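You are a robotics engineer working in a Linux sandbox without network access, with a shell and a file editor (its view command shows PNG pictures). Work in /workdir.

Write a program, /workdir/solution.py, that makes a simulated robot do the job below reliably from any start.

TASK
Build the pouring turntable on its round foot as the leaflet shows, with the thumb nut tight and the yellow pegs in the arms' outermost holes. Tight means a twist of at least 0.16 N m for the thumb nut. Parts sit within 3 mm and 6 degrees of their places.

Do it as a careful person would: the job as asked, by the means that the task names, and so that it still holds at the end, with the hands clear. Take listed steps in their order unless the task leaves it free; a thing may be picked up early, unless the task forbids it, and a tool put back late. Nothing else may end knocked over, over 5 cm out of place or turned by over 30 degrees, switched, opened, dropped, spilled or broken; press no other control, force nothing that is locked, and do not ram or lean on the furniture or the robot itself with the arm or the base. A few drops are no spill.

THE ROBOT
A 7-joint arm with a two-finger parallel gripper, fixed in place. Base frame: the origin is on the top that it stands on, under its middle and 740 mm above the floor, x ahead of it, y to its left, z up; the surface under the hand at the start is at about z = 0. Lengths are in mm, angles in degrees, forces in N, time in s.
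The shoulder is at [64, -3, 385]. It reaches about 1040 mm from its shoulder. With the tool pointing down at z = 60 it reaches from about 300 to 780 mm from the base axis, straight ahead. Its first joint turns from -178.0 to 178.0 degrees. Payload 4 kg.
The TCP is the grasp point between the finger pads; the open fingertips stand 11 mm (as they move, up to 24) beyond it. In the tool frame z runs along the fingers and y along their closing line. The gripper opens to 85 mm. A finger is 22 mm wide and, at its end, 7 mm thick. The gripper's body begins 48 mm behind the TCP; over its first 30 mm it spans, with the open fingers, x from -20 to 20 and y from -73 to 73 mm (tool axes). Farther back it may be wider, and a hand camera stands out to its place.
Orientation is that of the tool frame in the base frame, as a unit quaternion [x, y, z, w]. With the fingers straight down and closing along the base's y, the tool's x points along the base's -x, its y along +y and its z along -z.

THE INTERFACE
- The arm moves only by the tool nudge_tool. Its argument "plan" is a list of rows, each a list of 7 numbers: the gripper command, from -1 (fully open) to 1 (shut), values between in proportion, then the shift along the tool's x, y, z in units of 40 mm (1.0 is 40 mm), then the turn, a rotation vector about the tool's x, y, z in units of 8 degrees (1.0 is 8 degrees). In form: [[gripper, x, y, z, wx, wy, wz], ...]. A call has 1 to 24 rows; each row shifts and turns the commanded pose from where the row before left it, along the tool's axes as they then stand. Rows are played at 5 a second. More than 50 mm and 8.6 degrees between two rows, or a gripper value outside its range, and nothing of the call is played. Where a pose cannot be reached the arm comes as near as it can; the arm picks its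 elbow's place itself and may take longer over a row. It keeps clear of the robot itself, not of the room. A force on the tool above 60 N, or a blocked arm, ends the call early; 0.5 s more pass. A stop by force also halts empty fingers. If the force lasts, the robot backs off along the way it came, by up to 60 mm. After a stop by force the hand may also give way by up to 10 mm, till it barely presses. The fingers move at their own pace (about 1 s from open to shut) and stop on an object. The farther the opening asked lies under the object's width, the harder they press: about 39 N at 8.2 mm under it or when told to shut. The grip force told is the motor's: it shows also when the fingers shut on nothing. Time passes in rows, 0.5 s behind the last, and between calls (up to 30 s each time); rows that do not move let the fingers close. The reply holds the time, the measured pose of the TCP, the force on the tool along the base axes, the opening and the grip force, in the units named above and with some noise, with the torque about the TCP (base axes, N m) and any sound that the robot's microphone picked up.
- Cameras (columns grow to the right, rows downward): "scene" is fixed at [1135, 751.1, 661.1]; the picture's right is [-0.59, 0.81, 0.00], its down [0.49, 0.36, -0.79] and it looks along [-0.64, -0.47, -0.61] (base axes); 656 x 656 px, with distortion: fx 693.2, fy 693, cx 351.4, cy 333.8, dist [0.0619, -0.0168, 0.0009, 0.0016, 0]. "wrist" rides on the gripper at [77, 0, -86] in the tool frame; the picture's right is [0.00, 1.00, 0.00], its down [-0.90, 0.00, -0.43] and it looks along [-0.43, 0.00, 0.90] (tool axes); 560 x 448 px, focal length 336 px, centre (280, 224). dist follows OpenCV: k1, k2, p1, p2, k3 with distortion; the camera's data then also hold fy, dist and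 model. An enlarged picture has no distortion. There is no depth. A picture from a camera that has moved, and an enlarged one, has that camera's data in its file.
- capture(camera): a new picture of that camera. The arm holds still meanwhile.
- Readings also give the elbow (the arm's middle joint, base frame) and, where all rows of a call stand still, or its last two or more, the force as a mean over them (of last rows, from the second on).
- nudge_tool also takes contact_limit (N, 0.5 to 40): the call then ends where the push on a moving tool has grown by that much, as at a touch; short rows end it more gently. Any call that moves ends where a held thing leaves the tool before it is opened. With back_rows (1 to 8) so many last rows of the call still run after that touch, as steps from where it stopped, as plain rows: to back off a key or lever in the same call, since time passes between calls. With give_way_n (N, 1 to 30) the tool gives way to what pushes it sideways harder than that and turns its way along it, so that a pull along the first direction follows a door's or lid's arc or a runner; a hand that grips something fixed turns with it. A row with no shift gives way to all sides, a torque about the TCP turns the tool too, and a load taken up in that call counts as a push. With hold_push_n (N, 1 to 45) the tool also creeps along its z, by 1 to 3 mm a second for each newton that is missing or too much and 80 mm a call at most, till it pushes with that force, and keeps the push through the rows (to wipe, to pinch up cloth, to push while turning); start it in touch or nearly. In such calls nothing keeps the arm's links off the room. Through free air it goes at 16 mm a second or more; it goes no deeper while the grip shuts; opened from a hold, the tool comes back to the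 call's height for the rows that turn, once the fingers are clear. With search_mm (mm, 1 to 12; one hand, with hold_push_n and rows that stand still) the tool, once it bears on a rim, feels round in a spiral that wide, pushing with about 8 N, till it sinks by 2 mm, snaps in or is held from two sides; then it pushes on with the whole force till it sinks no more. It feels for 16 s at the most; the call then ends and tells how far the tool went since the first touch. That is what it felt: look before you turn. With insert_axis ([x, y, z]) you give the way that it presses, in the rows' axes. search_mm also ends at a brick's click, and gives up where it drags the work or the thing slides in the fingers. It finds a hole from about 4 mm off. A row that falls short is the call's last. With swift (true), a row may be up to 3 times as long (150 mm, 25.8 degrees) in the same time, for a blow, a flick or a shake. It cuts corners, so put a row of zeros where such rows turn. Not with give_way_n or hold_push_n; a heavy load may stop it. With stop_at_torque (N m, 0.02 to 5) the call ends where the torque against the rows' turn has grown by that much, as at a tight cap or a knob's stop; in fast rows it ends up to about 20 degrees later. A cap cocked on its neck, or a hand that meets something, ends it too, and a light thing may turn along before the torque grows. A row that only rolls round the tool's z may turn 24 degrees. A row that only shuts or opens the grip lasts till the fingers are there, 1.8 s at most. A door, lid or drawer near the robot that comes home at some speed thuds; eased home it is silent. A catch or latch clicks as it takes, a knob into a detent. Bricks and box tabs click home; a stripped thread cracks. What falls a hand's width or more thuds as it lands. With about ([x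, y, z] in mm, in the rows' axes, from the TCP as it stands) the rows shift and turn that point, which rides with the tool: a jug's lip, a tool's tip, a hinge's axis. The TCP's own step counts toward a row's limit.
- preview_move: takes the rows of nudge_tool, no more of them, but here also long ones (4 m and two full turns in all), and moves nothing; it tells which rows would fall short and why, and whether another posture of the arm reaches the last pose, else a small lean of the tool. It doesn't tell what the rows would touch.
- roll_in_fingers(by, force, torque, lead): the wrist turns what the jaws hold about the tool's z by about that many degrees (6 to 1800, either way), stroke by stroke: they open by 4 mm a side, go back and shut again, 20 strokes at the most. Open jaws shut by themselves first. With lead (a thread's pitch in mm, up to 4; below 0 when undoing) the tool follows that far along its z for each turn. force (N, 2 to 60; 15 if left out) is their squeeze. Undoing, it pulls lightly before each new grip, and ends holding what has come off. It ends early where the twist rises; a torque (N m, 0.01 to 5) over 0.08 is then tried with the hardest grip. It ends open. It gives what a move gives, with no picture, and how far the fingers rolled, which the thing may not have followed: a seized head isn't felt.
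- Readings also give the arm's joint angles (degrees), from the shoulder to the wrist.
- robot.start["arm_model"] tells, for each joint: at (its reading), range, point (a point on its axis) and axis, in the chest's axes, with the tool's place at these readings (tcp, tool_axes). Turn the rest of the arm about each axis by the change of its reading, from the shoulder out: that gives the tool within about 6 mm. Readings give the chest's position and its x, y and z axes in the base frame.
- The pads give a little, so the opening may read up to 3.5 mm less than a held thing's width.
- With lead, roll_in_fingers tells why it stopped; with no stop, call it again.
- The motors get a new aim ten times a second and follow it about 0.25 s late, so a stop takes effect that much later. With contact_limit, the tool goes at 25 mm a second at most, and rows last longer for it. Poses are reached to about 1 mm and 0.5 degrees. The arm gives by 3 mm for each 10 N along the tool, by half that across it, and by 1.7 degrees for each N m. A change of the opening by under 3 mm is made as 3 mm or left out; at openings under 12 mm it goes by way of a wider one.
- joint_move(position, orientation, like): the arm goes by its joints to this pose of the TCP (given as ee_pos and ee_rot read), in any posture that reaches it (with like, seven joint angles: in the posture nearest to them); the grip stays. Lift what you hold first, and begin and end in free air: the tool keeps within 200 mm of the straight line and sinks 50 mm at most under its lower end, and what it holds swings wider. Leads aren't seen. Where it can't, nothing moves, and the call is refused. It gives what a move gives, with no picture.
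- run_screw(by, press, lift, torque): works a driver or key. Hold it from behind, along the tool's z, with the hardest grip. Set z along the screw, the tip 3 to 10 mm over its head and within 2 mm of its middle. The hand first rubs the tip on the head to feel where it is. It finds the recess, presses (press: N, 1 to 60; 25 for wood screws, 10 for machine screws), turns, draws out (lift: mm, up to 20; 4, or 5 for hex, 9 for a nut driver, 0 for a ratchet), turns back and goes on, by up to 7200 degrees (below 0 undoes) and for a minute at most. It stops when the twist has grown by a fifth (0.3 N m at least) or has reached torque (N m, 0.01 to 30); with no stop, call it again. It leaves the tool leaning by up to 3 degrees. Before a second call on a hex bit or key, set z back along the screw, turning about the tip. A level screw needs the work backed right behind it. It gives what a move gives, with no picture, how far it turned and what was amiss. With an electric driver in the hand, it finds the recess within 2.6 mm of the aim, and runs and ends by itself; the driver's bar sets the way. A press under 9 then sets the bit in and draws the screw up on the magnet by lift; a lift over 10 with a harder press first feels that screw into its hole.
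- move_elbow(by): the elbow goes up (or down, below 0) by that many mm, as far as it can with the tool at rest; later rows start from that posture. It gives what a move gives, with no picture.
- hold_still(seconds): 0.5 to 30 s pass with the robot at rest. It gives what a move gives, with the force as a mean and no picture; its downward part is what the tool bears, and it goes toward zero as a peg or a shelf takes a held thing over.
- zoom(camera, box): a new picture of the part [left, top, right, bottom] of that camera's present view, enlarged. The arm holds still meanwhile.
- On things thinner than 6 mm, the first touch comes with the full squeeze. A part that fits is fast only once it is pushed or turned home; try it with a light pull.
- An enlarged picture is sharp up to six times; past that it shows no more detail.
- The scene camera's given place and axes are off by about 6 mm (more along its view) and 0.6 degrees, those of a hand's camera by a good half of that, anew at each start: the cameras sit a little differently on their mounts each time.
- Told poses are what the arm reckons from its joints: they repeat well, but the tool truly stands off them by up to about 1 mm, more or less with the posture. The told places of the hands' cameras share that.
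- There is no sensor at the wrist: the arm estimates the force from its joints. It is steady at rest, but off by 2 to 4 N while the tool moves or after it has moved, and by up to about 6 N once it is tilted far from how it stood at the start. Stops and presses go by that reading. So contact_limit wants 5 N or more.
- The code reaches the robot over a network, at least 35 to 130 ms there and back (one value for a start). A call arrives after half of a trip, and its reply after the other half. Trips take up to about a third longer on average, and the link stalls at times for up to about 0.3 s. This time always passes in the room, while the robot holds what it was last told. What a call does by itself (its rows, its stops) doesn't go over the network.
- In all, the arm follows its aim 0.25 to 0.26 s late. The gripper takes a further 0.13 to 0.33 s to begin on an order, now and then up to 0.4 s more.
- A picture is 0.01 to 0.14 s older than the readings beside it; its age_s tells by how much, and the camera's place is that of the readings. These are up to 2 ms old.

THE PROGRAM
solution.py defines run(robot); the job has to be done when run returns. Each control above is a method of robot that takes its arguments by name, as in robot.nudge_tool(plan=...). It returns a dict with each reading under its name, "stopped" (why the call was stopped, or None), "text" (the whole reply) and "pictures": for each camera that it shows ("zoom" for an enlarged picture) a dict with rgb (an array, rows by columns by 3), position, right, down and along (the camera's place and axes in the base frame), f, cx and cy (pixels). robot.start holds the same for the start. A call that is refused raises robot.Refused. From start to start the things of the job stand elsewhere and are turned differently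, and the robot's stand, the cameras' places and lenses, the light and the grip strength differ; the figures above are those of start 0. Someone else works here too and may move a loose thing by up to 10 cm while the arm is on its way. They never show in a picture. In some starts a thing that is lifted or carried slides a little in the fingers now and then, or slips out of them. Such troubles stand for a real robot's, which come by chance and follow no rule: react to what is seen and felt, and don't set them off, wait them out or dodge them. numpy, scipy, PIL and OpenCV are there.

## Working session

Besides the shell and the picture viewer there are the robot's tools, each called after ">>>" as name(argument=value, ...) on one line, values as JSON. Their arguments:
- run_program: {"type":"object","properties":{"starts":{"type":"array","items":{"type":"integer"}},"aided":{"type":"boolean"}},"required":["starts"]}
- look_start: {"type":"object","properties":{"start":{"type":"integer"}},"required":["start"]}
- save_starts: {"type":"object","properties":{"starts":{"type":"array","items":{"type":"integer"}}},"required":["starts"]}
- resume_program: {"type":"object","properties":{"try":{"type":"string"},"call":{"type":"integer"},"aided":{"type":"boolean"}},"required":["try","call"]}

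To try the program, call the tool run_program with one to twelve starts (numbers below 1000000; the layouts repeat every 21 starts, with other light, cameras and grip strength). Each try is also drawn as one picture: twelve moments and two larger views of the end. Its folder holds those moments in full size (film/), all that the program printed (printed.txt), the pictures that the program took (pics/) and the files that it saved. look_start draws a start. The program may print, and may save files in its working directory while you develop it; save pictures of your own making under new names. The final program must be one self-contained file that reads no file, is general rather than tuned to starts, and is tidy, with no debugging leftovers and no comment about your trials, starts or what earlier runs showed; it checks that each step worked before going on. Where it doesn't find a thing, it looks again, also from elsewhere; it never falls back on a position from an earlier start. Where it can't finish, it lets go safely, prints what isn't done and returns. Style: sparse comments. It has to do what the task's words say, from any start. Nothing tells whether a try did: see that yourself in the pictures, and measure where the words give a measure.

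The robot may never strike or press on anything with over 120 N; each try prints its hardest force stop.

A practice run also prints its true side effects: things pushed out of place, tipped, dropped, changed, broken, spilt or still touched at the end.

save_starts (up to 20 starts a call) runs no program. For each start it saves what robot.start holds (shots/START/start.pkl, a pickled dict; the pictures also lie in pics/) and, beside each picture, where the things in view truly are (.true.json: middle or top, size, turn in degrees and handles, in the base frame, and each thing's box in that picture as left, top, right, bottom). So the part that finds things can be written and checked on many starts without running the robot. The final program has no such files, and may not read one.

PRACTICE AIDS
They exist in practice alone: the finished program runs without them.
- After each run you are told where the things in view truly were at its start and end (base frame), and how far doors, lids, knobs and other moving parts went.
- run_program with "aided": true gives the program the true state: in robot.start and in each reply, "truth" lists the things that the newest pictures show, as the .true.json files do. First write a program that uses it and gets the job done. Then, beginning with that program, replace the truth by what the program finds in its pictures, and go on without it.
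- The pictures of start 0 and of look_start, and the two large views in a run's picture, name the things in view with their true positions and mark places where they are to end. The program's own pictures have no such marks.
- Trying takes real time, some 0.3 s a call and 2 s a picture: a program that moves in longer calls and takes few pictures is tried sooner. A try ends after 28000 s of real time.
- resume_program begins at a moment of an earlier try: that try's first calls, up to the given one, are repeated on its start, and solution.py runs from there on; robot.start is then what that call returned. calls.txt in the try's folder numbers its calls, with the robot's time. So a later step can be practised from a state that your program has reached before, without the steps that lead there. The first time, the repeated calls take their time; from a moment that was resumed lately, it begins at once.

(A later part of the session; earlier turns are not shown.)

```bash
cd /workdir; cat dev/b_hand.py
```

```text
# ---------------------------------------------------------------- the hand

class Trouble(Exception):
    """A step that could not be done."""


class Missing(Trouble):
    """A part that was looked for in vain."""


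def hand_points(opening):
    """Points on the fingers, the gripper's body and the camera, in the tool frame."""
    tip, half = fingertip(opening), opening / 2
    layers = [(tip, 11, half, half + 8), (tip - 12, 11, half, half + 9), (tip - 24, 11, half, half + 14),
              (tip - 36, 13, half, half + 24), (tip - 48, 15, half, half + 32), (-36, 18, half, 55 + half / 3),
              (-48, 20, 0, 66 + half / 6), (-62, 20, 0, 66 + half / 6), (-78, 38, 0, 60), (-100, 45, 0, 45)]
    points = [(x, side * y, z) for z, wide, inner, outer in layers for side in (1, -1)
              for x in (-wide, 0, wide) for y in np.linspace(inner, outer, 4)]
    return np.array(points + list(product((55, 78, 100), (-45, -22, 0, 22, 45), (-75, -90, -105))))


class Hand:
    """Moves the tool to poses in the base frame and takes its pictures."""

    def __init__(self, robot):
        self.robot = robot
        self.command = -1.0
        self.mount_error = np.eye(4)
        self.offsets = []
        self.read(robot.start)
        self.aim = self.pose
        self.lens = robot.start["pictures"]["wrist"]
        model = robot.start["arm_model"]
        shoulder, elbow, wrist = (np.array(model["point"][i]) for i in (1, 3, 5))
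        self.shoulder = np.r_[model["point"][0][:2], shoulder[2]] + robot.start["chest position"]
        self.upper_arm, self.forearm = norm(elbow - shoulder), norm(wrist - elbow)
        self.length = norm(model["tcp"] - wrist)

    def read(self, reply):
        """Takes in a reply; tells why the move fell short, if it did."""
        self.reply = reply
        self.pose = pose(reply["ee_pos"], Rotation.from_quat(reply["ee_rot"]).as_matrix())
        self.opening = reply["gripper_width"]
        self.joints = reply["joint angles"]
        return reply["stopped"] or ("out of reach" if "out of reach" in reply["text"] else None)

    def outward(self, point):
        return bearing(point[:3] - self.shoulder)

    def wrist(self, T):
        return apply(T, [0, 0, -self.length]) - self.shoulder

    def reaches(self, T):
        return norm(self.wrist(T)) < self.upper_arm + self.forearm - 16

    def within_reach(self, T):
        while not self.reaches(T):
            T = shifted(T, -5 * self.wrist(T) / norm(self.wrist(T)))
        return T

    def bend(self, T):
        """The wrist's bend in the arm's plane. Where it passes zero, the wrist flips over."""
        wrist = self.wrist(T)
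        span = norm(wrist)
        cosine = (self.forearm ** 2 + span ** 2 - self.upper_arm ** 2) / (2 * self.forearm * span)
        forearm = np.arcsin(np.clip(cosine, -1, 1)) + np.arcsin(wrist[2] / span)
        return np.degrees(forearm - np.arctan2(T[:3, 2] @ heading(bearing(wrist)), -T[2, 2]))

    def comfortable(self, tip, yaw, beyond=0.0):
        """The pose, leaning no more than it must, whose point `beyond` the TCP is at `tip`."""
        out = self.outward(tip)
        near = self.reaches(pose(tip + [0, 0, beyond], pointing(yaw)))
        toward = nearest(yaw, out + 180, 180) if near else out
        for lean in np.arange(0, 18 if near else 50, 0.5):
            T = pose(tip, pointing(yaw, lean, toward)) @ pose([0, 0, -beyond])
            if self.reaches(T) and self.bend(T) > 9:
                break
        return T

    def path(self, start, goal, twist, step):
        """Poses up to the goal, and the wrist's twist there; it turns away from its stop."""
        yaws = [nearest(yaw_of(T), self.outward(T[:, 3]) + by, 360) for T, by in ((start, twist), (goal, 0))]
        leans = [rot([0, 0, -yaw]) @ T[:3, :3] for yaw, T in zip(yaws, (start, goal))]
        swing, way = rotvec(leans[1] @ leans[0].T), goal[:3, 3] - start[:3, 3]
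        if abs(nearest(yaws[1] - yaws[0], 0, 360)) < 5:
            yaws[1] = nearest(yaws[1], yaws[0], 360)
        count = int(max(norm(way) / step, (abs(yaws[1] - yaws[0]) + norm(swing)) / 8)) + 1
        poses = [pose(start[:3, 3] + t * way,
                      rot([0, 0, yaws[0] + t * (yaws[1] - yaws[0])]) @ rot(t * swing) @ leans[0])
                 for t in np.linspace(0, 1, count + 1)[1:]]
        return poses, yaws[1] - self.outward(goal[:, 3])

    def play(self, poses, **options):
        """Runs through the poses; tells why it stopped, if it did."""
        for first in range(0, len(poses), 24):
            chain = [self.aim] + poses[first:first + 24]
            steps = [inv(a) @ b for a, b in zip(chain, chain[1:])]
            plan = [[self.command, *map(float, s[:3, 3] / 40), *map(float, rotvec(s[:3, :3]) / 8)]
                    for s in steps]
            stopped = self.read(self.robot.nudge_tool(plan=plan, **options))
            self.aim = chain[-1]
            if stopped:
                self.aim = self.pose
                if "row's line" in stopped:
                    way = chain[-1][:3, 3] - chain[0][:3, 3]
                    row = min(chain, key=lambda T: norm(T[:3, 3] - self.pose[:3, 3]))
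                    self.aim = shifted(row, way * (way @ (self.pose - row)[:3, 3]) / max(way @ way, 1e-6))
                return stopped
        return None

    def feel(self, *goals, step=40.0, settle=0, **options):
        """Moves through the goals; tells why it stopped, if it did."""
        poses, twist = [self.aim], self.joints[6]
        for goal in goals:
            more, twist = self.path(poses[-1], goal, twist, step)
            poses += more
        return self.play(poses[1:] + poses[-1:] * settle, **options)

    def move(self, *goals, **options):
        stopped = self.feel(*goals, **options)
        if stopped:
            raise Trouble(f"the hand did not get there ({stopped})")
        if options.get("settle"):
            self.trim()

    def trim(self):
        """Takes up the difference between where the resting tool is and where it was sent."""
        error = self.pose[:3, 3] - self.aim[:3, 3]
        twist = rotvec(self.pose[:3, :3] @ self.aim[:3, :3].T)
        self.aim = pose(self.aim[:3, 3] + 0.7 * error, rot(0.5 * twist) @ self.aim[:3, :3])

    def flipped(self):
        return abs(self.joints[4]) > 100 or self.joints[5] < -5

    def unflip(self, place):
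        """Brings the wrist back to its usual side, at a place in free air."""
        out = self.outward(place)
        T = pose(place, pointing(out))
        self.read(self.robot.joint_move(position=[float(v) for v in place],
                                        orientation=Rotation.from_matrix(T[:3, :3]).as_quat().tolist(),
                                        like=[float(out), 15.0, 0.0, 115.0, 0.0, 45.0, 0.0]))
        self.aim = self.pose

    def set_opening(self, opening):
        self.command = float(np.clip(1 - opening / 42.5, -1, 1))

    def grip(self, opening):
        self.set_opening(opening)
        self.play([self.aim])

    def look(self, point=None, radius=0.0):
        """A picture, enlarged to `radius` round a point if one is given."""
        if point is None:
            picture = self.robot.capture(camera="wrist")["pictures"]["wrist"]
        else:
            size = np.array(self.lens["rgb"].shape[1::-1])
            v = apply(inv(self.pose @ MOUNT @ self.mount_error), point)
            depth = max(v[2], 20)
            middle = [self.lens["cx"], self.lens["cy"]] + self.lens["f"] * v[:2] / depth
            half = size / 2 * np.clip(self.lens["f"] * radius / depth / (size[1] / 2), 1 / 6, 0.9)
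            middle = np.clip(middle, half, size - half)
            corners = [int(round(c)) for c in np.r_[middle - half, middle + half]]
            picture = self.robot.zoom(camera="wrist", box=corners)["pictures"]["zoom"]
        tool = told_camera(picture) @ inv(MOUNT)
        self.offsets.append(self.pose[:3, 3] - tool[:3, 3])
        return View(picture, shifted(tool, np.median(self.offsets, axis=0)), self.mount_error, self.opening)
```

```bash
cd /workdir; head -c 29000 dev/c_job.py
```

```text
# ---------------------------------------------------------------- the job

STACK = (SPACER, BEARING, HUB, GUARD, SHORT, LONG, WASHER, NUT)
ARMS = (SHORT, LONG)
KEYED = (GUARD, SHORT, LONG)            # these fit the hub's square shank
# Heights of the parts' tops when in place, and how far above that a part may be let go.
SEATS = {FOOT: 104.0, SPACER: 40.0, BEARING: 51.0, HUB: 88.0, GUARD: 75.0, SHORT: 87.0, LONG: 87.0,
         WASHER: 91.0, NUT: 106.0, PEG: 120.0}
SLACK = {SPACER: 18, BEARING: 25, HUB: 30, GUARD: 16, SHORT: 5, LONG: 3, WASHER: 3, NUT: 8.7, PEG: 1.5}
PEG_HOLES = ((0, 87.0), (0, -87.0), (112.3, 0), (-112.3, 0))    # in the long arm's frame
PIN = 11.0                  # length of a peg's pin
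BOARD = 9.0                 # height of the boards
STANDS = {PEG: 12.0, WASHER: 17.0}      # heights of the pegs' rack and the washer's rails
DECKS = {FOOT: (14.0, 80.0), GUARD: (63.6, 62.0), SHORT: (87.0, 126.0)}     # height and radius
PLATE = (120.0, 216.0)      # corner of the robot's plate, which overhangs the table
LEAFLET = (720.0, 110.0)    # x and y that the leaflet's lower edge does not pass
PALM = 42.0                 # room between the fingers, behind the TCP
CRUISE = 175.0
ARM_HOLD = 32.0             # the arms are held this far from their middles
TORQUE = 0.22
NUDGES = ((0, 0, 0), (0, 0, 0), (0.6, 0.3, -0.8), (-0.6, -0.3, 0.8), (-0.3, 0.6, 0), (0.3, -0.6, 0),
          (1.2, 0, 0.8), (-1.2, 0, -0.8))
SURVEYS = (((560, 320, 90), (230, 340, 90)),
           ((600, 300, 20), (400, 420, 90), (190, 400, 120)),
           ((520, 170, -40), (330, 300, 160), (130, 380, 60)))


def plausible(T):
    """How far to trust a match there: the leaflet, with its pictures of the parts, stands on the far side."""
    x, y = T[:2, 3]
    if not (-80 < x < 1000 and 10 < y < 540):
        return 0.0
    return 0.7 if x < LEAFLET[0] and y < LEAFLET[1] else 1.0


def width_in(shape, part, tool):
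    endwise = shape is LYING and abs(part[:3, 0] @ tool[:3, 1]) > 0.7
    return PEG.height if endwise else shape.width


def run_up(shape, tool):
    """How far from a grasp the straight way in begins."""
    return max(shape.grip + 10, 30) if lean_of(tool) < STEEP else 120


def sight_line(tool, part):
    return np.linspace(apply(tool, MOUNT[:3, 3]), part[:3, 3], 40)[:-3]


def locate_camera(sights, axis):
    """The camera's error on its mount and the spindle's top, from views and where each shows that top."""
    def misses(x):
        out = []
        for view, seen in sights:
            v = apply(inv(view.tool @ MOUNT @ pose(x[:3], rot(x[3:6]))), x[6:])
            out += [*(v - seen * v[2] / seen[2])[:2] / 0.12, (v[2] / seen[2] - 1) / 0.004]
        return np.r_[out, x[:3] / [3.5, 3.5, 7], x[3:6] / 0.35, (x[8] - FOOT.height) / 0.4]

    x = np.r_[np.zeros(6), axis[:3, 3]]
    for _ in range(3):
        x = least_squares(misses, x).x
        for i, (view, _) in enumerate(sights):
            view.camera = view.tool @ MOUNT @ pose(x[:3], rot(x[3:6]))
            top = view.fit(SPINDLE, pose(x[6:]), (9, 9, 9), FIXED, reach=0.8).pose
            sights[i] = view, apply(inv(view.camera), top[:3, 3])
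    result = least_squares(misses, x)
    note("calibration", result.x.round(2), result.fun[:12].round(1))
    if abs(result.fun[:3 * len(sights)]).max() > 5:
        raise Trouble("the sights of the spindle do not agree")
    return pose(result.x[:3], rot(result.x[3:6])), pose(result.x[6:])


class Builder:
    def __init__(self, robot):
        self.robot = robot
        self.hand = Hand(robot)
        self.views = []         # the last survey
        self.emptied = []       # places emptied since then
        self.origins = {}       # where each part was first picked up
        self.placed = {}
        self.pegs_in = 0
        self.axis = None        # the spindle's top
        self.held = None        # the held part's pose in the tool frame
        self.width = 0.0        # between the fingers
        self.put_by = None      # where the part in work was set down
        self.failed = []        # grasps that did not work on it
        self.calibrated = self.foot_lost = self.at_seat = self.tight = False

    # ---- getting about

    def travel(self, goal, *further):
        hand = self.hand
        if hand.flipped():
            self.rise()
            place = hand.shoulder * [1, 1, 0] + 330 * heading(hand.outward(hand.aim[:, 3])) + [0, 0, 260]
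            hand.move(pose(place, hand.aim[:3, :3]))
            hand.unflip(place)
        top = CRUISE
        if gap(hand.aim, goal) < 40 and norm(rotvec(goal[:3, :3] @ hand.aim[:3, :3].T)) < 20:
            top = min(max(hand.aim[2, 3], goal[2, 3]), CRUISE)
        ways = [hand.within_reach(raised(end, top - end[2, 3])) for end in (hand.aim, goal) if top - end[2, 3] > 1]
        hand.move(*ways, goal, *further, settle=3)

    def rise(self):
        hand = self.hand
        hand.feel(hand.within_reach(raised(hand.aim, max(CRUISE - hand.aim[2, 3], 0))), step=20)

    def peg_seat(self, index):
        hole = apply(self.placed[LONG], [*PEG_HOLES[index], 0])
        return pose([hole[0], hole[1], SEATS[PEG]])

    def pegs(self):
        return [self.peg_seat(i) for i in range(self.pegs_in)]

    def room(self, points, part):
        """The least distance from points round a part to what is built, the robot's plate and the leaflet."""
        x, y, z = points.T

        def column(middle, radius, bottom, top):
            return np.max([np.hypot(x - middle[0, 3], y - middle[1, 3]) - radius, bottom - z, z - top], 0)

        gaps = [np.max([x - PLATE[0], y - PLATE[1], 68 - z, z - 104], 0),
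                np.maximum(x - LEAFLET[0], y + z / 2 - min(LEAFLET[1], part[1, 3] - 6)),
                column(self.axis, 80, -20, 14), column(self.axis, 20, 0, 62), column(self.axis, 6, 0, 104)]
        gaps += [column(peg, 9, 87, 120) for peg in self.pegs()]
        gaps += [column(self.axis, radius, bottom, top) for shape, radius, bottom, top
                 in ((HUB, 13, 0, 87), (GUARD, 62, 56, 64), (NUT, 15, 87, 106)) if shape in self.placed]
        for shape in ARMS:
            if shape in self.placed:
                inside = apply(inv(self.placed[shape]), points) + [0, 0, 6]
                gaps.append((abs(inside) - [shape.radius - 4, 16, 6]).max(1))
        return np.min(gaps)

    def decks(self):
        """Heights and radii of the built faces that a part may have fallen on."""
        return [deck for shape, deck in DECKS.items() if shape is FOOT or shape in self.placed]

    # ---- finding things

    def survey(self, places):
        self.views, self.emptied = [], []
        if self.held is None:
            self.hand.set_opening(85)
        for x, y, yaw in places:
            self.travel(pose([x, y, 325], pointing(yaw)))
            self.views.append(self.hand.look())

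    def candidates(self, shape, top, near_axis=0.0):
        """Matches in the survey at that height: anywhere, or within a distance of the axis."""
        found = []
        count = 8 if shape in (PEG, LYING) else 2
        for view in self.views:
            middle = self.axis[:3, 3] if near_axis else view.tool[:3, 3] - 30 * view.tool[:3, 0]
            fitted = [view.at_height(raised(peg, -22), top - (22 if shape is PEG else 0)) for peg in self.pegs()]
            found += [Match(m.pose, m.score * plausible(m.pose))
                      for m in view.scan(shape, pose([*middle[:2], top]), near_axis or 360, count=count)
                      if all(gap(m.pose, peg) > 16 for peg in fitted)]
        distinct = []
        for match in sorted(found, key=lambda m: -m.score):
            if match.score > 0.35 and all(gap(match.pose, m.pose) > 15 for m in distinct):
                distinct.append(match)
        return distinct

    def see_spindle(self, reach=10):
        shape = NUT if self.tight else SPINDLE
        top = raised(self.axis, SEATS.get(shape, FOOT.height) - self.axis[2, 3])
        view = self.hand.look(top[:3, 3] - [0, 0, 5], shape.radius + reach / 2)
        start = view.scan(shape, top, reach)[0]
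        match = view.fit(shape, start.pose, (9, 9, 0 if self.calibrated else 6), FIXED, reach=0.8)
        self.foot_lost = start.score < 0.35 or match.score < 0.45
        if self.foot_lost:
            raise Trouble("the spindle is not where it was")
        self.axis = pose([*match.pose[:2, 3], FOOT.height])
        return view, apply(inv(view.camera), match.pose[:3, 3])

    def find_foot(self):
        uppermost = next((s for s in KEYED[::-1] if s in self.placed), FOOT)
        for places in SURVEYS:
            self.survey(places)
            for match in self.candidates(CROSS if uppermost is LONG else uppermost, SEATS[uppermost])[:2]:
                self.axis = pose([*match.pose[:2, 3], FOOT.height])
                self.travel(pose(self.axis[:3, 3] + [0, 0, 140], pointing(90)))
                with suppress(Trouble):
                    sight = self.see_spindle(18)
                    if uppermost in self.placed:
                        yaw = nearest(yaw_of(match.pose), yaw_of(self.placed[uppermost]), 180)
                        self.placed[uppermost] = upright([*self.axis[:2, 3], SEATS[uppermost]], yaw)
                    return sight
        raise Trouble("the foot was not found")

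    def calibrate(self):
        """Finds the camera's true place on the hand from several sights of the spindle."""
        sights = [self.find_foot()]
        axis = self.axis
        for yaw in (170, 80, -10):
            self.axis = axis
            self.hand.move(pose(axis[:3, 3] + [0, 0, 35], pointing(yaw)), settle=3)
            sights.append(self.see_spindle(18))
        self.hand.mount_error, self.axis = locate_camera(sights, axis)
        self.calibrated = True
        for view in self.views:
            view.camera = view.tool @ MOUNT @ self.hand.mount_error

    def measure(self, shape, guess, reach):
        """The part's pose from a close picture, or None if it is not there."""
        if shape in ARMS:
            view = self.hand.look()
        else:
            view = self.hand.look(guess[:3, 3] - [0, 0, shape.height / 3], shape.radius + 0.7 * reach)
        self.close_view = view
        turn = 5 if shape.symmetry else 0
        sweep = 12 if shape in ARMS else 180
        levels = [STANDS.get(shape, BOARD), BOARD, 0]
        levels += [height for height, radius in self.decks() if gap(guess, self.axis) < radius + 15]
        tops = [level + shape.height for level in levels]
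        fits = []
        for top in dict.fromkeys([guess[2, 3], *tops, 20 + shape.height]):
            if abs(top - guess[2, 3]) > 30:
                continue
            start = view.scan(shape, view.at_height(guess, top), reach, sweep)[0]
            if start.score > 0.2:
                fits.append(view.fit(shape, start.pose, (5, 5, 5), (0, 0, turn)))
                if fits[-1].score > 0.8:
                    break
        if not fits:
            return None
        match = best_of(fits)
        if match.score < 0.75 and shape is not LYING:
            tilted = view.fit(shape, match.pose, (5, 5, 5), (8, 8, turn), reach=2.5)
            if tilted.score > max(match.score + 0.15, 0.6):
                return tilted.pose
        if match.score < 0.55:
            return None
        top = min(tops, key=lambda top: abs(top - match.pose[2, 3]))
        if abs(top - match.pose[2, 3]) < (5 if shape is LYING else 1.5):
            match = view.fit(shape, view.at_height(match.pose, top), (5, 5, 0.1), (0, 0, turn))
        return match.pose

    def close_look(self, shape, guess):
        if shape in ARMS and gap(guess, self.axis) > 250 and lean_of(self.grasp_pose(shape, guess)) > 10:
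            guess = self.pull_in(shape, guess)
        hand = self.hand
        T = self.grasp_pose(shape, guess)
        places = [standoff(T, max(height - T[2, 3], 45)) for height in (95, CRUISE) if lean_of(T) < STEEP]
        for yaw in hand.outward(guess[:, 3]) + np.arange(-150, 151, 30):
            aside = pose([*(guess[:2, 3] + 110 * heading(yaw)[:2]), CRUISE], pointing(yaw))
            if hand.reaches(aside) and hand.bend(aside) > 5:
                places.append(aside)
        T = max(places or [raised(T, CRUISE)], key=lambda T: min(
            self.room(apply(T, hand_points(85)), guess), self.room(sight_line(T, guess), guess) + 8, 20))
        hand.set_opening(85 if shape in ARMS or gap(T, guess) > 100 else shape.width + 30)
        self.travel(hand.within_reach(T))
        return self.measure(shape, guess, 20)

    def guesses(self, shape):
        """The ways and places in which the part may lie, the likeliest first."""
        if self.put_by:
            guess, self.put_by = self.put_by, None
            yield guess
        for places in (None,) + SURVEYS:
            levels = [(shape, STANDS.get(shape, BOARD), 0)]
            if places:
                self.survey(places)
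                fallen = LYING if shape is PEG else shape
                levels += [(LYING, BOARD, 0)] * (shape is PEG) + [(fallen, *deck) for deck in self.decks()[1:]]
            found = [(s, m) for s, level, radius in levels for m in self.candidates(s, level + s.height, radius)
                     if all(gap(m.pose, place) > 12 for place in self.emptied)]
            for s, match in sorted(found, key=lambda f: -f[1].score)[:3 if places else 1]:
                yield s, match.pose

    def find(self, shape):
        for lying_as, guess in self.guesses(shape):
            part = self.close_look(lying_as, guess)
            upturned = self.measure(UPTURNED, guess, 20) if shape is NUT else None
            if upturned is not None:
                return UPTURNED, upturned
            if part is not None and all(norm((part - peg)[:3, 3]) > 12 for peg in self.pegs()):
                return lying_as, part
        raise Missing(f"the {shape.name} was not found")

    # ---- picking up

    def grips(self, shape, part, yaw):
        """The tool's yaws that suit the part, each with the point between the fingertips."""
        out = self.hand.outward(part[:, 3])
        step = 180
        if yaw is None and shape.symmetry and shape is not GUARD:
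            step = min(shape.symmetry, 180)
            yaw = nearest(yaw_of(part), out + (70 if shape in ARMS else 0), step)
        elif yaw is None:
            yaw, step = out, 30
        yaws = [yaw + turn for turn in sorted(range(step - 180, 181, step), key=abs)]
        offsets = [(yaw, -ARM_HOLD if shape in ARMS else 0) for yaw in yaws]
        if shape is LYING:
            offsets += [(yaw + 90, by) for yaw in yaws for by in (5, -5)]
        return [(yaw, part[:3, 3] - [0, 0, shape.grip] + by * heading(yaw))
                for yaw, by in offsets if abs(nearest(yaw - out, 0, 360)) <= 160]

    def grasps(self, shape, part, yaw):
        """Tool poses that take the part, the straightest first, each with the lean it is given."""
        hand = self.hand
        grips = self.grips(shape, part, yaw)
        for lean in (0, 12, 24, 36, 48):
            for side, (yaw, tip) in product((180, 0, 135, -135, 45, -45, 90, -90) if lean else (0,), grips):
                width = width_in(shape, part, pose(R=pointing(yaw)))
                R = pointing(yaw, lean, yaw + side)
                corner = -7 * np.sign(R[2, 0].round(3))
                T = pose(tip, R) @ pose([-corner, 0, -fingertip(width)]) if lean else hand.comfortable(tip, yaw, fingertip(width))
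                dip = (11 - abs(corner)) * abs(T[2, 0]) + (width / 2 + 9) * abs(T[2, 1])
                camera = apply(T, [100, 0, -75])[2]
                if not lean or dip < shape.grip + 1 and camera > 25 and hand.reaches(T) and hand.bend(T) > 5:
                    yield raised(T, max(dip - 1, 0)), lean

    def grasp_pose(self, shape, part, yaw=None):
        """The straightest grasp with room for the hand and the camera's view that has not failed yet."""
        rated = []
        for T, lean in self.grasps(shape, part, yaw):
            start = standoff(T, run_up(shape, T))
            way = [standoff(T, by) for by in range(0, int(run_up(shape, T)), 10)]
            way += [raised(start, by) for by in range(0, 90, 10)]
            body = hand_points(width_in(shape, part, T) + 10)
            points = np.vstack([apply(place, body) for place in way] + [sight_line(standoff(T, 30), part)])
            points[:, 2] = np.maximum(points[:, 2], part[2, 3] - shape.height + 6)
            room = self.room(points, part)
            failures = sum(gap(T, other) < 4 and abs(T[:3, 1] @ other[:3, 1]) > 0.8 for other in self.failed)
            if room > 4 and not failures or gap(part, self.axis) < 3:
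                return T
            rated.append((min(room, 4) - lean / 10 - 8 * failures, T))
        return max(rated, key=lambda rating: rating[0])[1]

    def pull_in(self, shape, part):
        """Slides an arm that lies too far out for a straight grip toward the robot."""
        hand = self.hand
        across = nearest(yaw_of(part) + 90, hand.outward(part[:3, 3]), 180)
        out = heading(across)
        need = 0
        while lean_of(self.grasp_pose(shape, shifted(part, -need * out))) > (7 if shape is SHORT else 3) and need < 95:
            need += 5
        corner = part[:3, 3] + out * (shape.width / 2 + 13) - [0, 0, 9]
        for lean in range(10, 50):
            behind = pose(corner, pointing(across, lean, across)) @ pose([11, 0, -fingertip(60)])
            if hand.reaches(behind):
                break
        hand.set_opening(60)
        self.travel(shifted(behind, -50 * behind[:3, 2] + [0, 0, 10]))
        for closer in (0, 5, 9):
            place = shifted(behind, -closer * out)
            hand.move(raised(place, 14), step=10, settle=2)
            hand.feel(place, step=4, settle=1, contact_limit=6)
            above = hand.pose[2, 3] - place[2, 3]
            if above < 6.5:
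                break
        else:
            raise Trouble(f"there is no room behind the {shape.name}")
        hand.move(shifted(raised(behind, max(above, 0)), -(need + 7) * out), step=10)
        hand.move(shifted(hand.aim, 8 * out), shifted(hand.aim, 8 * out + [0, 0, 50]))
        return shifted(part, -need * out)

    def holds(self):
        return self.hand.command == 1 and -4 < self.hand.opening - self.width < 1.7

    def close_on(self, shape, part, T):
        hand = self.hand

        def lowest(tool):
            return apply(tool, hand_points(hand.opening))[:, 2].min() - (part[2, 3] - shape.height)

        hand.move(standoff(T, 8), step=8, contact_limit=8)
        by_touch = shape in (WASHER, LYING) and lowest(T) > -3
        touched = by_touch and hand.feel(T, raised(T, -lowest(T) - 4), step=3, settle=1, contact_limit=6)
        if not touched:
            hand.feel(T, step=6, settle=1, contact_limit=8)
        if lowest(hand.pose) > (5 if touched else max(shape.height - 2, 2)):
            raise Trouble(f"the fingers met something beside the {shape.name}")
        if touched:
            part = raised(part, lowest(hand.pose))
        hand.grip(0)
        note("picked", shape.name, hand.opening, (hand.pose[:3, 3] - T[:3, 3]).round(2), "lean", round(lean_of(T), 1), "bend", round(hand.bend(T), 1), "part", part[:3, 3].round(1))
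        if not self.holds():
            raise Trouble(f"the fingers missed the {shape.name}")
        held = inv(hand.pose) @ part
        held[1, 3] = 0
        if shape is LYING:
            held = held @ ON_SIDE
        if shape in (PEG, LYING, HUB) and self.width == shape.width:
            along = held[:3, 2] * [1, 0, 1]
            held[:3, :3] = rot(np.degrees(np.cross(held[:3, 2], along / norm(along)))) @ held[:3, :3]
        self.held = held

    def grasp(self, shape, part, T):
        """Takes a part with the tool at T and lifts it, with a last look on the way."""
        hand = self.hand
        self.width = width_in(shape, part, T)
        opening = self.width + (6 if shape in ARMS and self.failed else 10)
        clear, way = max(shape.grip + 10, 30), run_up(shape, T)
        hand.set_opening(opening)
        self.travel(standoff(T, way), standoff(T, clear))
        try:
            if gap(part, self.axis) > 3:
                seen = self.measure(shape, part, 8)
                if seen is None or gap(seen, part) > 8:
                    raise Trouble(f"the {shape.name} is not where it was seen")
                turn = yaw_of(seen) - yaw_of(part) if shape.symmetry and shape is not GUARD else 0
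                turn = nearest(turn, 0, shape.symmetry or 360)
                part, T = seen, upright(seen[:3, 3], turn) @ pose(-part[:3, 3]) @ T
            hand.move(standoff(T, clear), settle=1)
            self.close_on(shape, part, T)
            self.emptied.append(part)
            self.origins.setdefault(shape, part)
            hand.move(standoff(hand.aim, way), step=10)
        except Trouble:
            self.held = None
            self.failed.append(T)
            hand.grip(opening)
            hand.feel(standoff(T, way), step=20)
            raise
        overlap = PLATE[1] + 12 + (62 if shape is GUARD else shape.radius) - part[1, 3]
        if overlap > 0 and part[0, 3] < PLATE[0] + 75:
            hand.move(shifted(hand.aim, [0, overlap, 0]), step=20)

    def pick(self, shape, part=None):
        if part is None:
            shape, part = self.find(shape)
        if shape is WASHER and abs(part[2, 3] - shape.height - STANDS[WASHER]) < 2 and gap(part, self.axis) > 100:
            rails = self.close_view.scan(RAILS, raised(part, -shape.height), 3)[0].pose
            rails = self.close_view.fit(RAILS, rails, (3, 3, 0), (0, 0, 5)).pose
            yaw = nearest(yaw_of(rails), self.hand.outward(part[:, 3]) - 30, 180)
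            T = raised(self.grasp_pose(shape, part, yaw), -6)
        else:
            T = self.grasp_pose(shape, part)
        self.grasp(shape, part, T)
        if shape is UPTURNED:
            self.turn_nut_over()

    # ---- setting down

    def free_place(self, shape):
        """Where a part can rest: in an emptied place on a board, away from the stack."""
        owners = [s for s in (SPACER, BEARING, NUT) if s in self.placed]
        if shape in KEYED or not owners:
            return upright(self.origins[shape][:3, 3], yaw_of(self.origins[shape]))
        owner = max(owners, key=lambda s: min(gap(self.origins[s], self.axis), 200))
        return raised(pose(self.origins[owner][:3, 3]), shape.height - owner.height)

    def set_down(self, shape, T):
        hand = self.hand
        self.travel(raised(T, 15))
        if not self.holds():
            raise Trouble(f"the {shape.name} left the fingers")
        hand.feel(raised(T, -4), step=3, settle=1, contact_limit=5)
        note("set down", shape.name, (hand.pose - T)[:3, 3].round(2), (hand.pose @ self.held)[:3, 3].round(1))
        part, self.held = hand.pose @ self.held, None
        hand.grip(self.width + 12)
        hand.move(standoff(hand.aim, 55), step=12)
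        return part

    def put_aside(self, shape):
        """Stands the held part in a free place, with the wrist on the side away from the stack."""
        hand = self.hand
        place = self.free_place(shape)
        out = hand.outward(place[:, 3])
        if shape is PEG and lean_of(inv(self.held)) > 60:
            self.take_peg_aslant(upright(self.free_place(LYING)[:3, 3], out - 70))
        options = [place @ upright([0, 0, 0], turn) @ inv(self.held)
                   for turn in range(0, 360, 180 if shape in ARMS else 10)]
        part = self.set_down(shape, max(options, key=lambda T: (
            hand.reaches(T), abs(nearest(yaw_of(T) - out, 0, 360)) < 120, -T[:3, 2] @ heading(out + 90))))
        self.put_by = shape, upright(part[:3, 3], yaw_of(part))

    def take_peg_aslant(self, place):
        """Lays down a peg that is held crosswise, and takes it with the hand leaning half way to its axis."""
        lying = place @ ON_SIDE
        rolled = lying @ upright([0, 0, 0], bearing(inv(lying)[:, 2]) - bearing(-inv(self.held)[:, 2]))
        self.set_down(PEG, rolled @ inv(self.held))
        self.grasp(LYING, place, place @ pose([4, 0, 2], pointing(0, 50)) @ pose([0, 0, -fingertip(PEG.width)]))

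    def turn_nut_over(self):
        """Sets down the upturned nut, tips it onto its rim and from there onto its collar."""
        hand = self.hand
        place = self.free_place(NUT)
        yaw = hand.outward(place[:, 3]) - 70
        place = pose(self.set_down(NUT, self.tool_for(NUT, place, yaw))[:3, 3])
        for heights, (x, z) in (((5.5, 15), (7, 1.7)), ((15, 8.5), (-3, 3))):
            take, leave = (raised(place, height - NUT.height) @ pose(R=pointing(yaw, lean, yaw))
                           @ pose([x, 0, z - fingertip(NUT.width)]) for height, lean in zip(heights, (55, -35)))
            self.travel(standoff(take, 40))
            hand.move(standoff(take, 5), step=8, settle=2)
            hand.feel(take, step=3, settle=1, contact_limit=6)
            hand.grip(0)
            self.held = inv(leave) @ place
            self.set_down(NUT, leave)
        self.put_by = NUT, place

    # ---- putting in place

    def see_held(self, shape):
        """Measures how the part lies in the fingers."""
        hand = self.hand
        middle = apply(hand.pose @ self.held, [0, 0, -shape.height / 2 if shape in (PEG, HUB) else 0])
        view = hand.look(middle, min(shape.radius, 40) + 8)
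        expected = view.tool @ self.held
        axes = view.tool[:3, :3]
        yaw = 3 if shape.symmetry else 0

        def fit(start, roll, pitch):
            return view.fit(shape, start, (4, 1.5, 4), (roll, pitch, yaw), prior=expected, axes=axes)

        found = view.scan(shape, expected, 8, turn=4)[0].pose
        play = (4, 4) if shape in ARMS else (0, 0)
        match = fit(expected, *play)
        slid = best_of(fit(view.at_height(found, found[2, 3] - by), *play) for by in (0, 3, 7))
        if slid.score > match.score + 0.04:
            match = slid
        for pitch in (0, -7, 7, -14, 14) if match.score < 0.8 else (0,):
            turned = pose(match.pose[:3, 3], rot(pitch * axes[:, 1]) @ expected[:3, :3])
            tilted = fit(view.scan(shape, turned, 4, turn=4)[0].pose, 3, 6)
            if tilted.score > match.score + 0.06:
                match = tilted
        held = inv(view.tool) @ match.pose
        note("held", shape.name, "expected", self.held[:3, 3].round(2), "moved", (held - self.held)[:3, 3].round(2),
             rotvec(held[:3, :3] @ self.held[:3, :3].T).round(2), round(match.score, 2))
        if match.score > 0.4:
            self.held = held
        return match.score > 0.4

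    def tool_for(self, shape, seat, yaw):
        """The tool's pose, turned to about `yaw`, that puts the held part at `seat`."""
        turn = yaw - yaw_of(seat @ inv(self.held))
        if shape.symmetry:
            turn = round(turn / shape.symmetry) * shape.symmetry
        return seat @ upright([0, 0, 0], turn) @ inv(self.held)

    def expected_seat(self, shape):
        if shape is PEG:
            return self.peg_seat(self.pegs_in)
        yaw = self.hand.outward(self.axis[:, 3]) + 45
        if shape in (GUARD, SHORT):
            yaw = nearest(yaw_of(self.placed.get(GUARD, self.placed[HUB])), yaw, 90)
        if shape is LONG:
            yaw = yaw_of(self.placed[SHORT]) + 90
        return upright([*self.axis[:2, 3], SEATS[shape]], yaw)

    def see_cross(self):
        """Looks how the arms are turned on the spindle."""
        self.travel(pose(self.axis[:3, 3] + [0, 0, 190], pointing(60)))
        view = self.hand.look()
        guess = upright([*self.axis[:2, 3], SEATS[LONG]], yaw_of(self.placed[LONG]))
        start = view.scan(CROSS, guess, 5, turn=90)[0]
        match = view.fit(CROSS, start.pose, (1, 1, 1), (0.3, 0.3, 5))
        if match.score < 0.5:
            self.foot_lost = True
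            raise Trouble("the arms are not where they were")
        self.placed[LONG], self.placed[SHORT] = match.pose, match.pose @ upright([0, 0, 0], 90)

    def see_seat(self, shape):
        """Looks where the held part has to go."""
        hand = self.hand
        if shape is PEG:
            hole = raised(self.expected_seat(PEG), PIN - PEG.height)
            view = hand.look(hole[:3, 3], 14)
            match = view.fit(HOLE, view.scan(HOLE, hole, 8)[0].pose, (5, 5, 0), FIXED, reach=0.8)
            if match.score < 0.5:
                raise Trouble("the peg's hole was not seen")
            return raised(match.pose, PEG.height - PIN)
        self.see_spindle()
        seat = self.expected_seat(shape)
        if shape in KEYED:
            guess = upright([*self.axis[:2, 3], SEATS[HUB]], yaw_of(seat))
            view = hand.look(guess[:3, 3], 24)
            start = view.scan(SHANK, guess, 1)[0].pose
            shank = view.fit(SHANK, start, (0.3, 0.3, 0.3), (0, 0, 5),
                             prior=pose(guess[:3, 3], start[:3, :3]), reach=0.7).pose
            note("shank", (shank - guess)[:3, 3].round(2), rou
```

```bash
cd /workdir; tail -c +29001 dev/c_job.py
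```

```text
nd(yaw_of(shank) - yaw_of(guess), 2))
            seat = upright([*shank[:2, 3], SEATS[shape]], yaw_of(shank))
        return seat

    def rub(self, seat, goal):
        """Circles, pressing lightly, on whatever the held part has caught on."""
        pressed = raised(goal, self.hand.pose[2, 3] - goal[2, 3] - 2.5)
        circle = [shifted(turned_about(seat, 1.5 * np.sin(1.3 * i)) @ pressed,
                          heading(45 * i) * min(0.4 + 0.06 * i, 1.3)) for i in range(22)]
        self.hand.play(circle + [pressed] * 2)

    def lower(self, shape, seat, T):
        """Lowers the held part to its seat. Where it catches, it is lifted a
        little, shifted and turned."""
        hand = self.hand
        lowest = SEATS[LONG] + fingertip(hand.opening) if shape is WASHER else self.axis[2, 3] - PALM
        short = max(lowest - T[2, 3], 0)

        def descend(goal, limit):
            hand.feel(raised(goal, short or -2), step=4, settle=1, contact_limit=limit)
            if not self.holds():
                raise Trouble(f"the {shape.name} left the fingers")
            note("down", shape.name, i, "left", (hand.pose - goal)[:3, 3].round(2), "short", round(short, 1))
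            return hand.pose[2, 3] - T[2, 3] - short

        for i, (*shift, turn) in enumerate(NUDGES):
            goal = turned_about(seat, turn if shape in KEYED + (PEG,) else -10 * i) @ T
            goal = shifted(goal, goal[:3, :2] @ shift * [1, 1, 0])
            if i:
                clear = PIN + 3 if shape is PEG else hand.pose[2, 3] - T[2, 3] + 5
                hand.move(raised(hand.aim, 5), raised(goal, clear), step=3, settle=2)
            left = descend(goal, 10 if i and shape in (SPACER, BEARING, HUB) else 6)
            if shape in KEYED and left > 3:
                self.rub(seat, goal)
                left = descend(goal, 6)
            if left < (SLACK[shape] if i or shape in (NUT, PEG) else 3):
                return
        raise Trouble(f"the {shape.name} did not go down")

    def put(self, shape, attempt):
        hand = self.hand
        seat = self.expected_seat(shape)
        yaw = hand.outward(seat[:, 3]) + {PEG: 0, LONG: -30}.get(shape, 30 + 5 * attempt)
        if shape is PEG and hand.bend(self.tool_for(shape, seat, yaw)) < 9:
            yaw += 90
        entry = PIN if shape is PEG else self.axis[2, 3] - seat[2, 3] + shape.height
        T = raised(self.tool_for(shape, seat, yaw), entry + 14)
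        aside = [0, 42, 0] if shape in ARMS else [-{GUARD: 80, PEG: 22}.get(shape, shape.radius + 12), 0, 0]
        self.travel(shifted(T, T[:3, :3] @ aside * [1, 1, 0]))
        if not self.holds():
            raise Trouble(f"the {shape.name} left the fingers")
        if not self.see_held(shape) and attempt % 3 == 2 or lean_of(inv(self.held)) > STEEP + 5:
            self.put_aside(shape)
            raise Trouble(f"the {shape.name} lay badly in the fingers")
        seat = self.see_seat(shape)
        T = self.tool_for(shape, seat, yaw)
        hand.move(raised(T, entry + 9), settle=3)
        self.at_seat = True
        hand.move(raised(T, entry + 3), step=3, settle=2)
        self.lower(shape, seat, T)
        if shape is NUT:
            self.tighten()
        self.let_go(shape)

    def let_go(self, shape):
        hand = self.hand
        self.held = None
        hand.grip(shape.width + 10)
        hand.move(raised(hand.aim, max(150 - hand.aim[2, 3], 45)), step=20, settle=2)

    def tighten(self):
        hand = self.hand
        self.held = None
        for _ in range(5):
            stopped = hand.read(self.robot.roll_in_fingers(by=1800, force=15, torque=TORQUE, lead=1.25))
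            hand.aim = hand.pose
            if stopped:
                self.tight = "torque asked for" in stopped
                break

    def see_placed(self, shape):
        """The part's pose if it is over its seat, at any height, else None."""
        hand = self.hand
        seat = self.expected_seat(shape)
        if gap(hand.aim, seat) > ARM_HOLD + 8 or hand.aim[2, 3] > 200:
            self.travel(pose([*seat[:2, 3], CRUISE], pointing(hand.outward(seat[:, 3]))))
        if shape not in (PEG, NUT):
            self.see_spindle()
            seat = self.expected_seat(shape)
        view = hand.look(apply(seat, [0, 0, -15 if shape is PEG else 0]), {GUARD: 70}.get(shape, min(shape.radius, 60) + 12))
        fits = []
        for by in range(0, int(max(self.axis[2, 3] + shape.height - seat[2, 3], PIN)), 4):
            start = view.scan(shape, raised(seat, by), 2, turn=12 if shape in ARMS else 45)[0].pose
            fits.append(view.fit(shape, start, (1, 1, 3) if shape is PEG else (0.2, 0.2, 3),
                                 (0, 0, 5 if shape.symmetry else 0), prior=pose(raised(seat, by)[:3, 3], start[:3, :3])))
            if fits[0].score > 0.7:
                break
        match = max(fits, key=lambda m: m.score + 0.2 * (abs(m.pose[2, 3] - seat[2, 3]) < 3))
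        note("placed", shape.name, (match.pose - seat)[:3, 3].round(2), round(match.score, 2), np.array(match.shares))
        return match.pose if match.score > 0.4 and match.pose[2, 3] > seat[2, 3] - 4 else None

    def is_done(self, shape, part):
        if part[2, 3] > SEATS[shape] + (2 if shape is WASHER else 3) or shape is NUT and not self.tight:
            return False
        if shape is PEG:
            self.pegs_in += 1
        else:
            self.placed[shape] = part
        return True

    # ---- the order of work

    def advance(self, shape, attempt):
        """Takes the next step with a part; tells when it is seen to be in place."""
        if not self.calibrated:
            self.calibrate()
        if self.foot_lost:
            self.find_foot()
        if shape is PEG and not self.at_seat and (attempt or not self.pegs_in):
            self.see_cross()
        if self.held is None:
            part = self.see_placed(shape) if self.at_seat else None
            if part is not None and self.is_done(shape, part):
                return True
            if part is not None and shape is NUT:
                self.hand.move(self.grasp_pose(shape, part), step=8, settle=1, contact_limit=8)
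                self.tighten()
                self.let_go(shape)
                return False
            self.at_seat = part is not None
            self.pick(shape, part)
            self.at_seat = False
        if self.held is None:
            return False
        if lean_of(inv(self.held)) > STEEP + 5:
            self.put_aside(shape)
        else:
            self.put(shape, attempt)
        return False

    def recover(self):
        hand = self.hand
        if self.held is None or not self.holds():
            self.held = None
            self.views = []
            hand.grip(max(hand.opening, self.width + 10))
        self.rise()

    def install(self, shape):
        self.at_seat, self.put_by, self.failed = False, None, []
        searches = 0
        for attempt in range(14):
            try:
                if self.advance(shape, attempt):
                    return True
            except (Trouble, self.robot.Refused) as trouble:
                print(f"{shape.name}: {trouble}")
                self.recover()
                if isinstance(trouble, Missing):
                    self.at_seat = True
                    searches += 1
                    if searches == 3:
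                        break
        if self.held is not None:
            with suppress(Trouble, self.robot.Refused):
                self.put_aside(shape)
        return False

    def build(self):
        """Builds the turntable; tells what is left undone."""
        todo = list(STACK) + [PEG] * len(PEG_HOLES)
        while todo and self.install(todo[0]):
            del todo[0]
        self.rise()
        self.hand.feel(self.hand.within_reach(raised(self.hand.aim, 70)))
        return todo


def run(robot):
    undone = Builder(robot).build()
    if undone:
        print("Not done, still to be fitted:", ", ".join(shape.name for shape in undone))
    else:
        print("The turntable is built.")
```

>>> resume_program(try="016_start3", call=174)

```text
start 3: the program ran to its end; ended at 553 s after 57 calls; force stops 0; side effects: none; picture: runs/018_start3/film.png
truly, at the start (base frame, mm): turntable foot middle [479.0, 218.0, 52.0], turned -157.0 degrees; brass spacer middle [260.0, 389.0, 15.0], turned 171.0 degrees; thrust bearing middle [250.0, 320.0, 15.0], turned 171.0 degrees; turntable hub middle [236.0, 231.0, 27.0], turned -169.0 degrees; drip guard middle [108.0, 256.0, 16.0], turned -179.0 degrees; short turntable arm middle [776.0, 323.0, 15.0], turned -85.0 degrees; long turntable arm middle [856.0, 329.0, 15.0], turned -85.0 degrees; steel washer middle [175.0, 408.0, 19.0], turned 171.0 degrees; canvas peg middle [674.0, 404.0, 34.0], turned -175.0 degrees; canvas peg middle [679.0, 344.0, 34.0], turned -175.0 degrees; canvas peg middle [684.0, 285.0, 34.0], turned -175.0 degrees; canvas peg middle [689.0, 225.0, 34.0], turned -175.0 degrees; thumb nut middle [91.0, 405.0, 16.0], turned 171.0 degrees; parts board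 middle [161.0, 303.0, 9.0], turned 171.0 degrees
truly, at the end (base frame, mm): turntable foot middle [479.0, 218.0, 52.0], turned -157.0 degrees; drip guard middle [479.0, 218.0, 68.0], turned 162.0 degrees; short turntable arm middle [479.0, 218.0, 81.0], turned -108.0 degrees; long turntable arm middle [479.0, 218.0, 81.0], turned 162.0 degrees; steel washer middle [479.0, 217.0, 89.0], turned 149.0 degrees; canvas peg middle [674.0, 404.0, 34.0], turned -175.0 degrees; canvas peg middle [679.0, 344.0, 34.0], turned -175.0 degrees; canvas peg middle [684.0, 285.0, 34.0], turned -175.0 degrees; canvas peg middle [689.0, 225.0, 34.0], turned -175.0 degrees; thumb nut middle [479.0, 218.0, 99.0], turned 14.0 degrees; turntable leaflet middle [445.0, -60.0, 133.0], turned 177.0 degrees; parts board middle [766.0, 322.0, 12.0], turned -175.0 degrees; parts board middle [161.0, 303.0, 9.0], turned 171.0 degrees
would tighten [477.6 217.3 126.2]
left []
```

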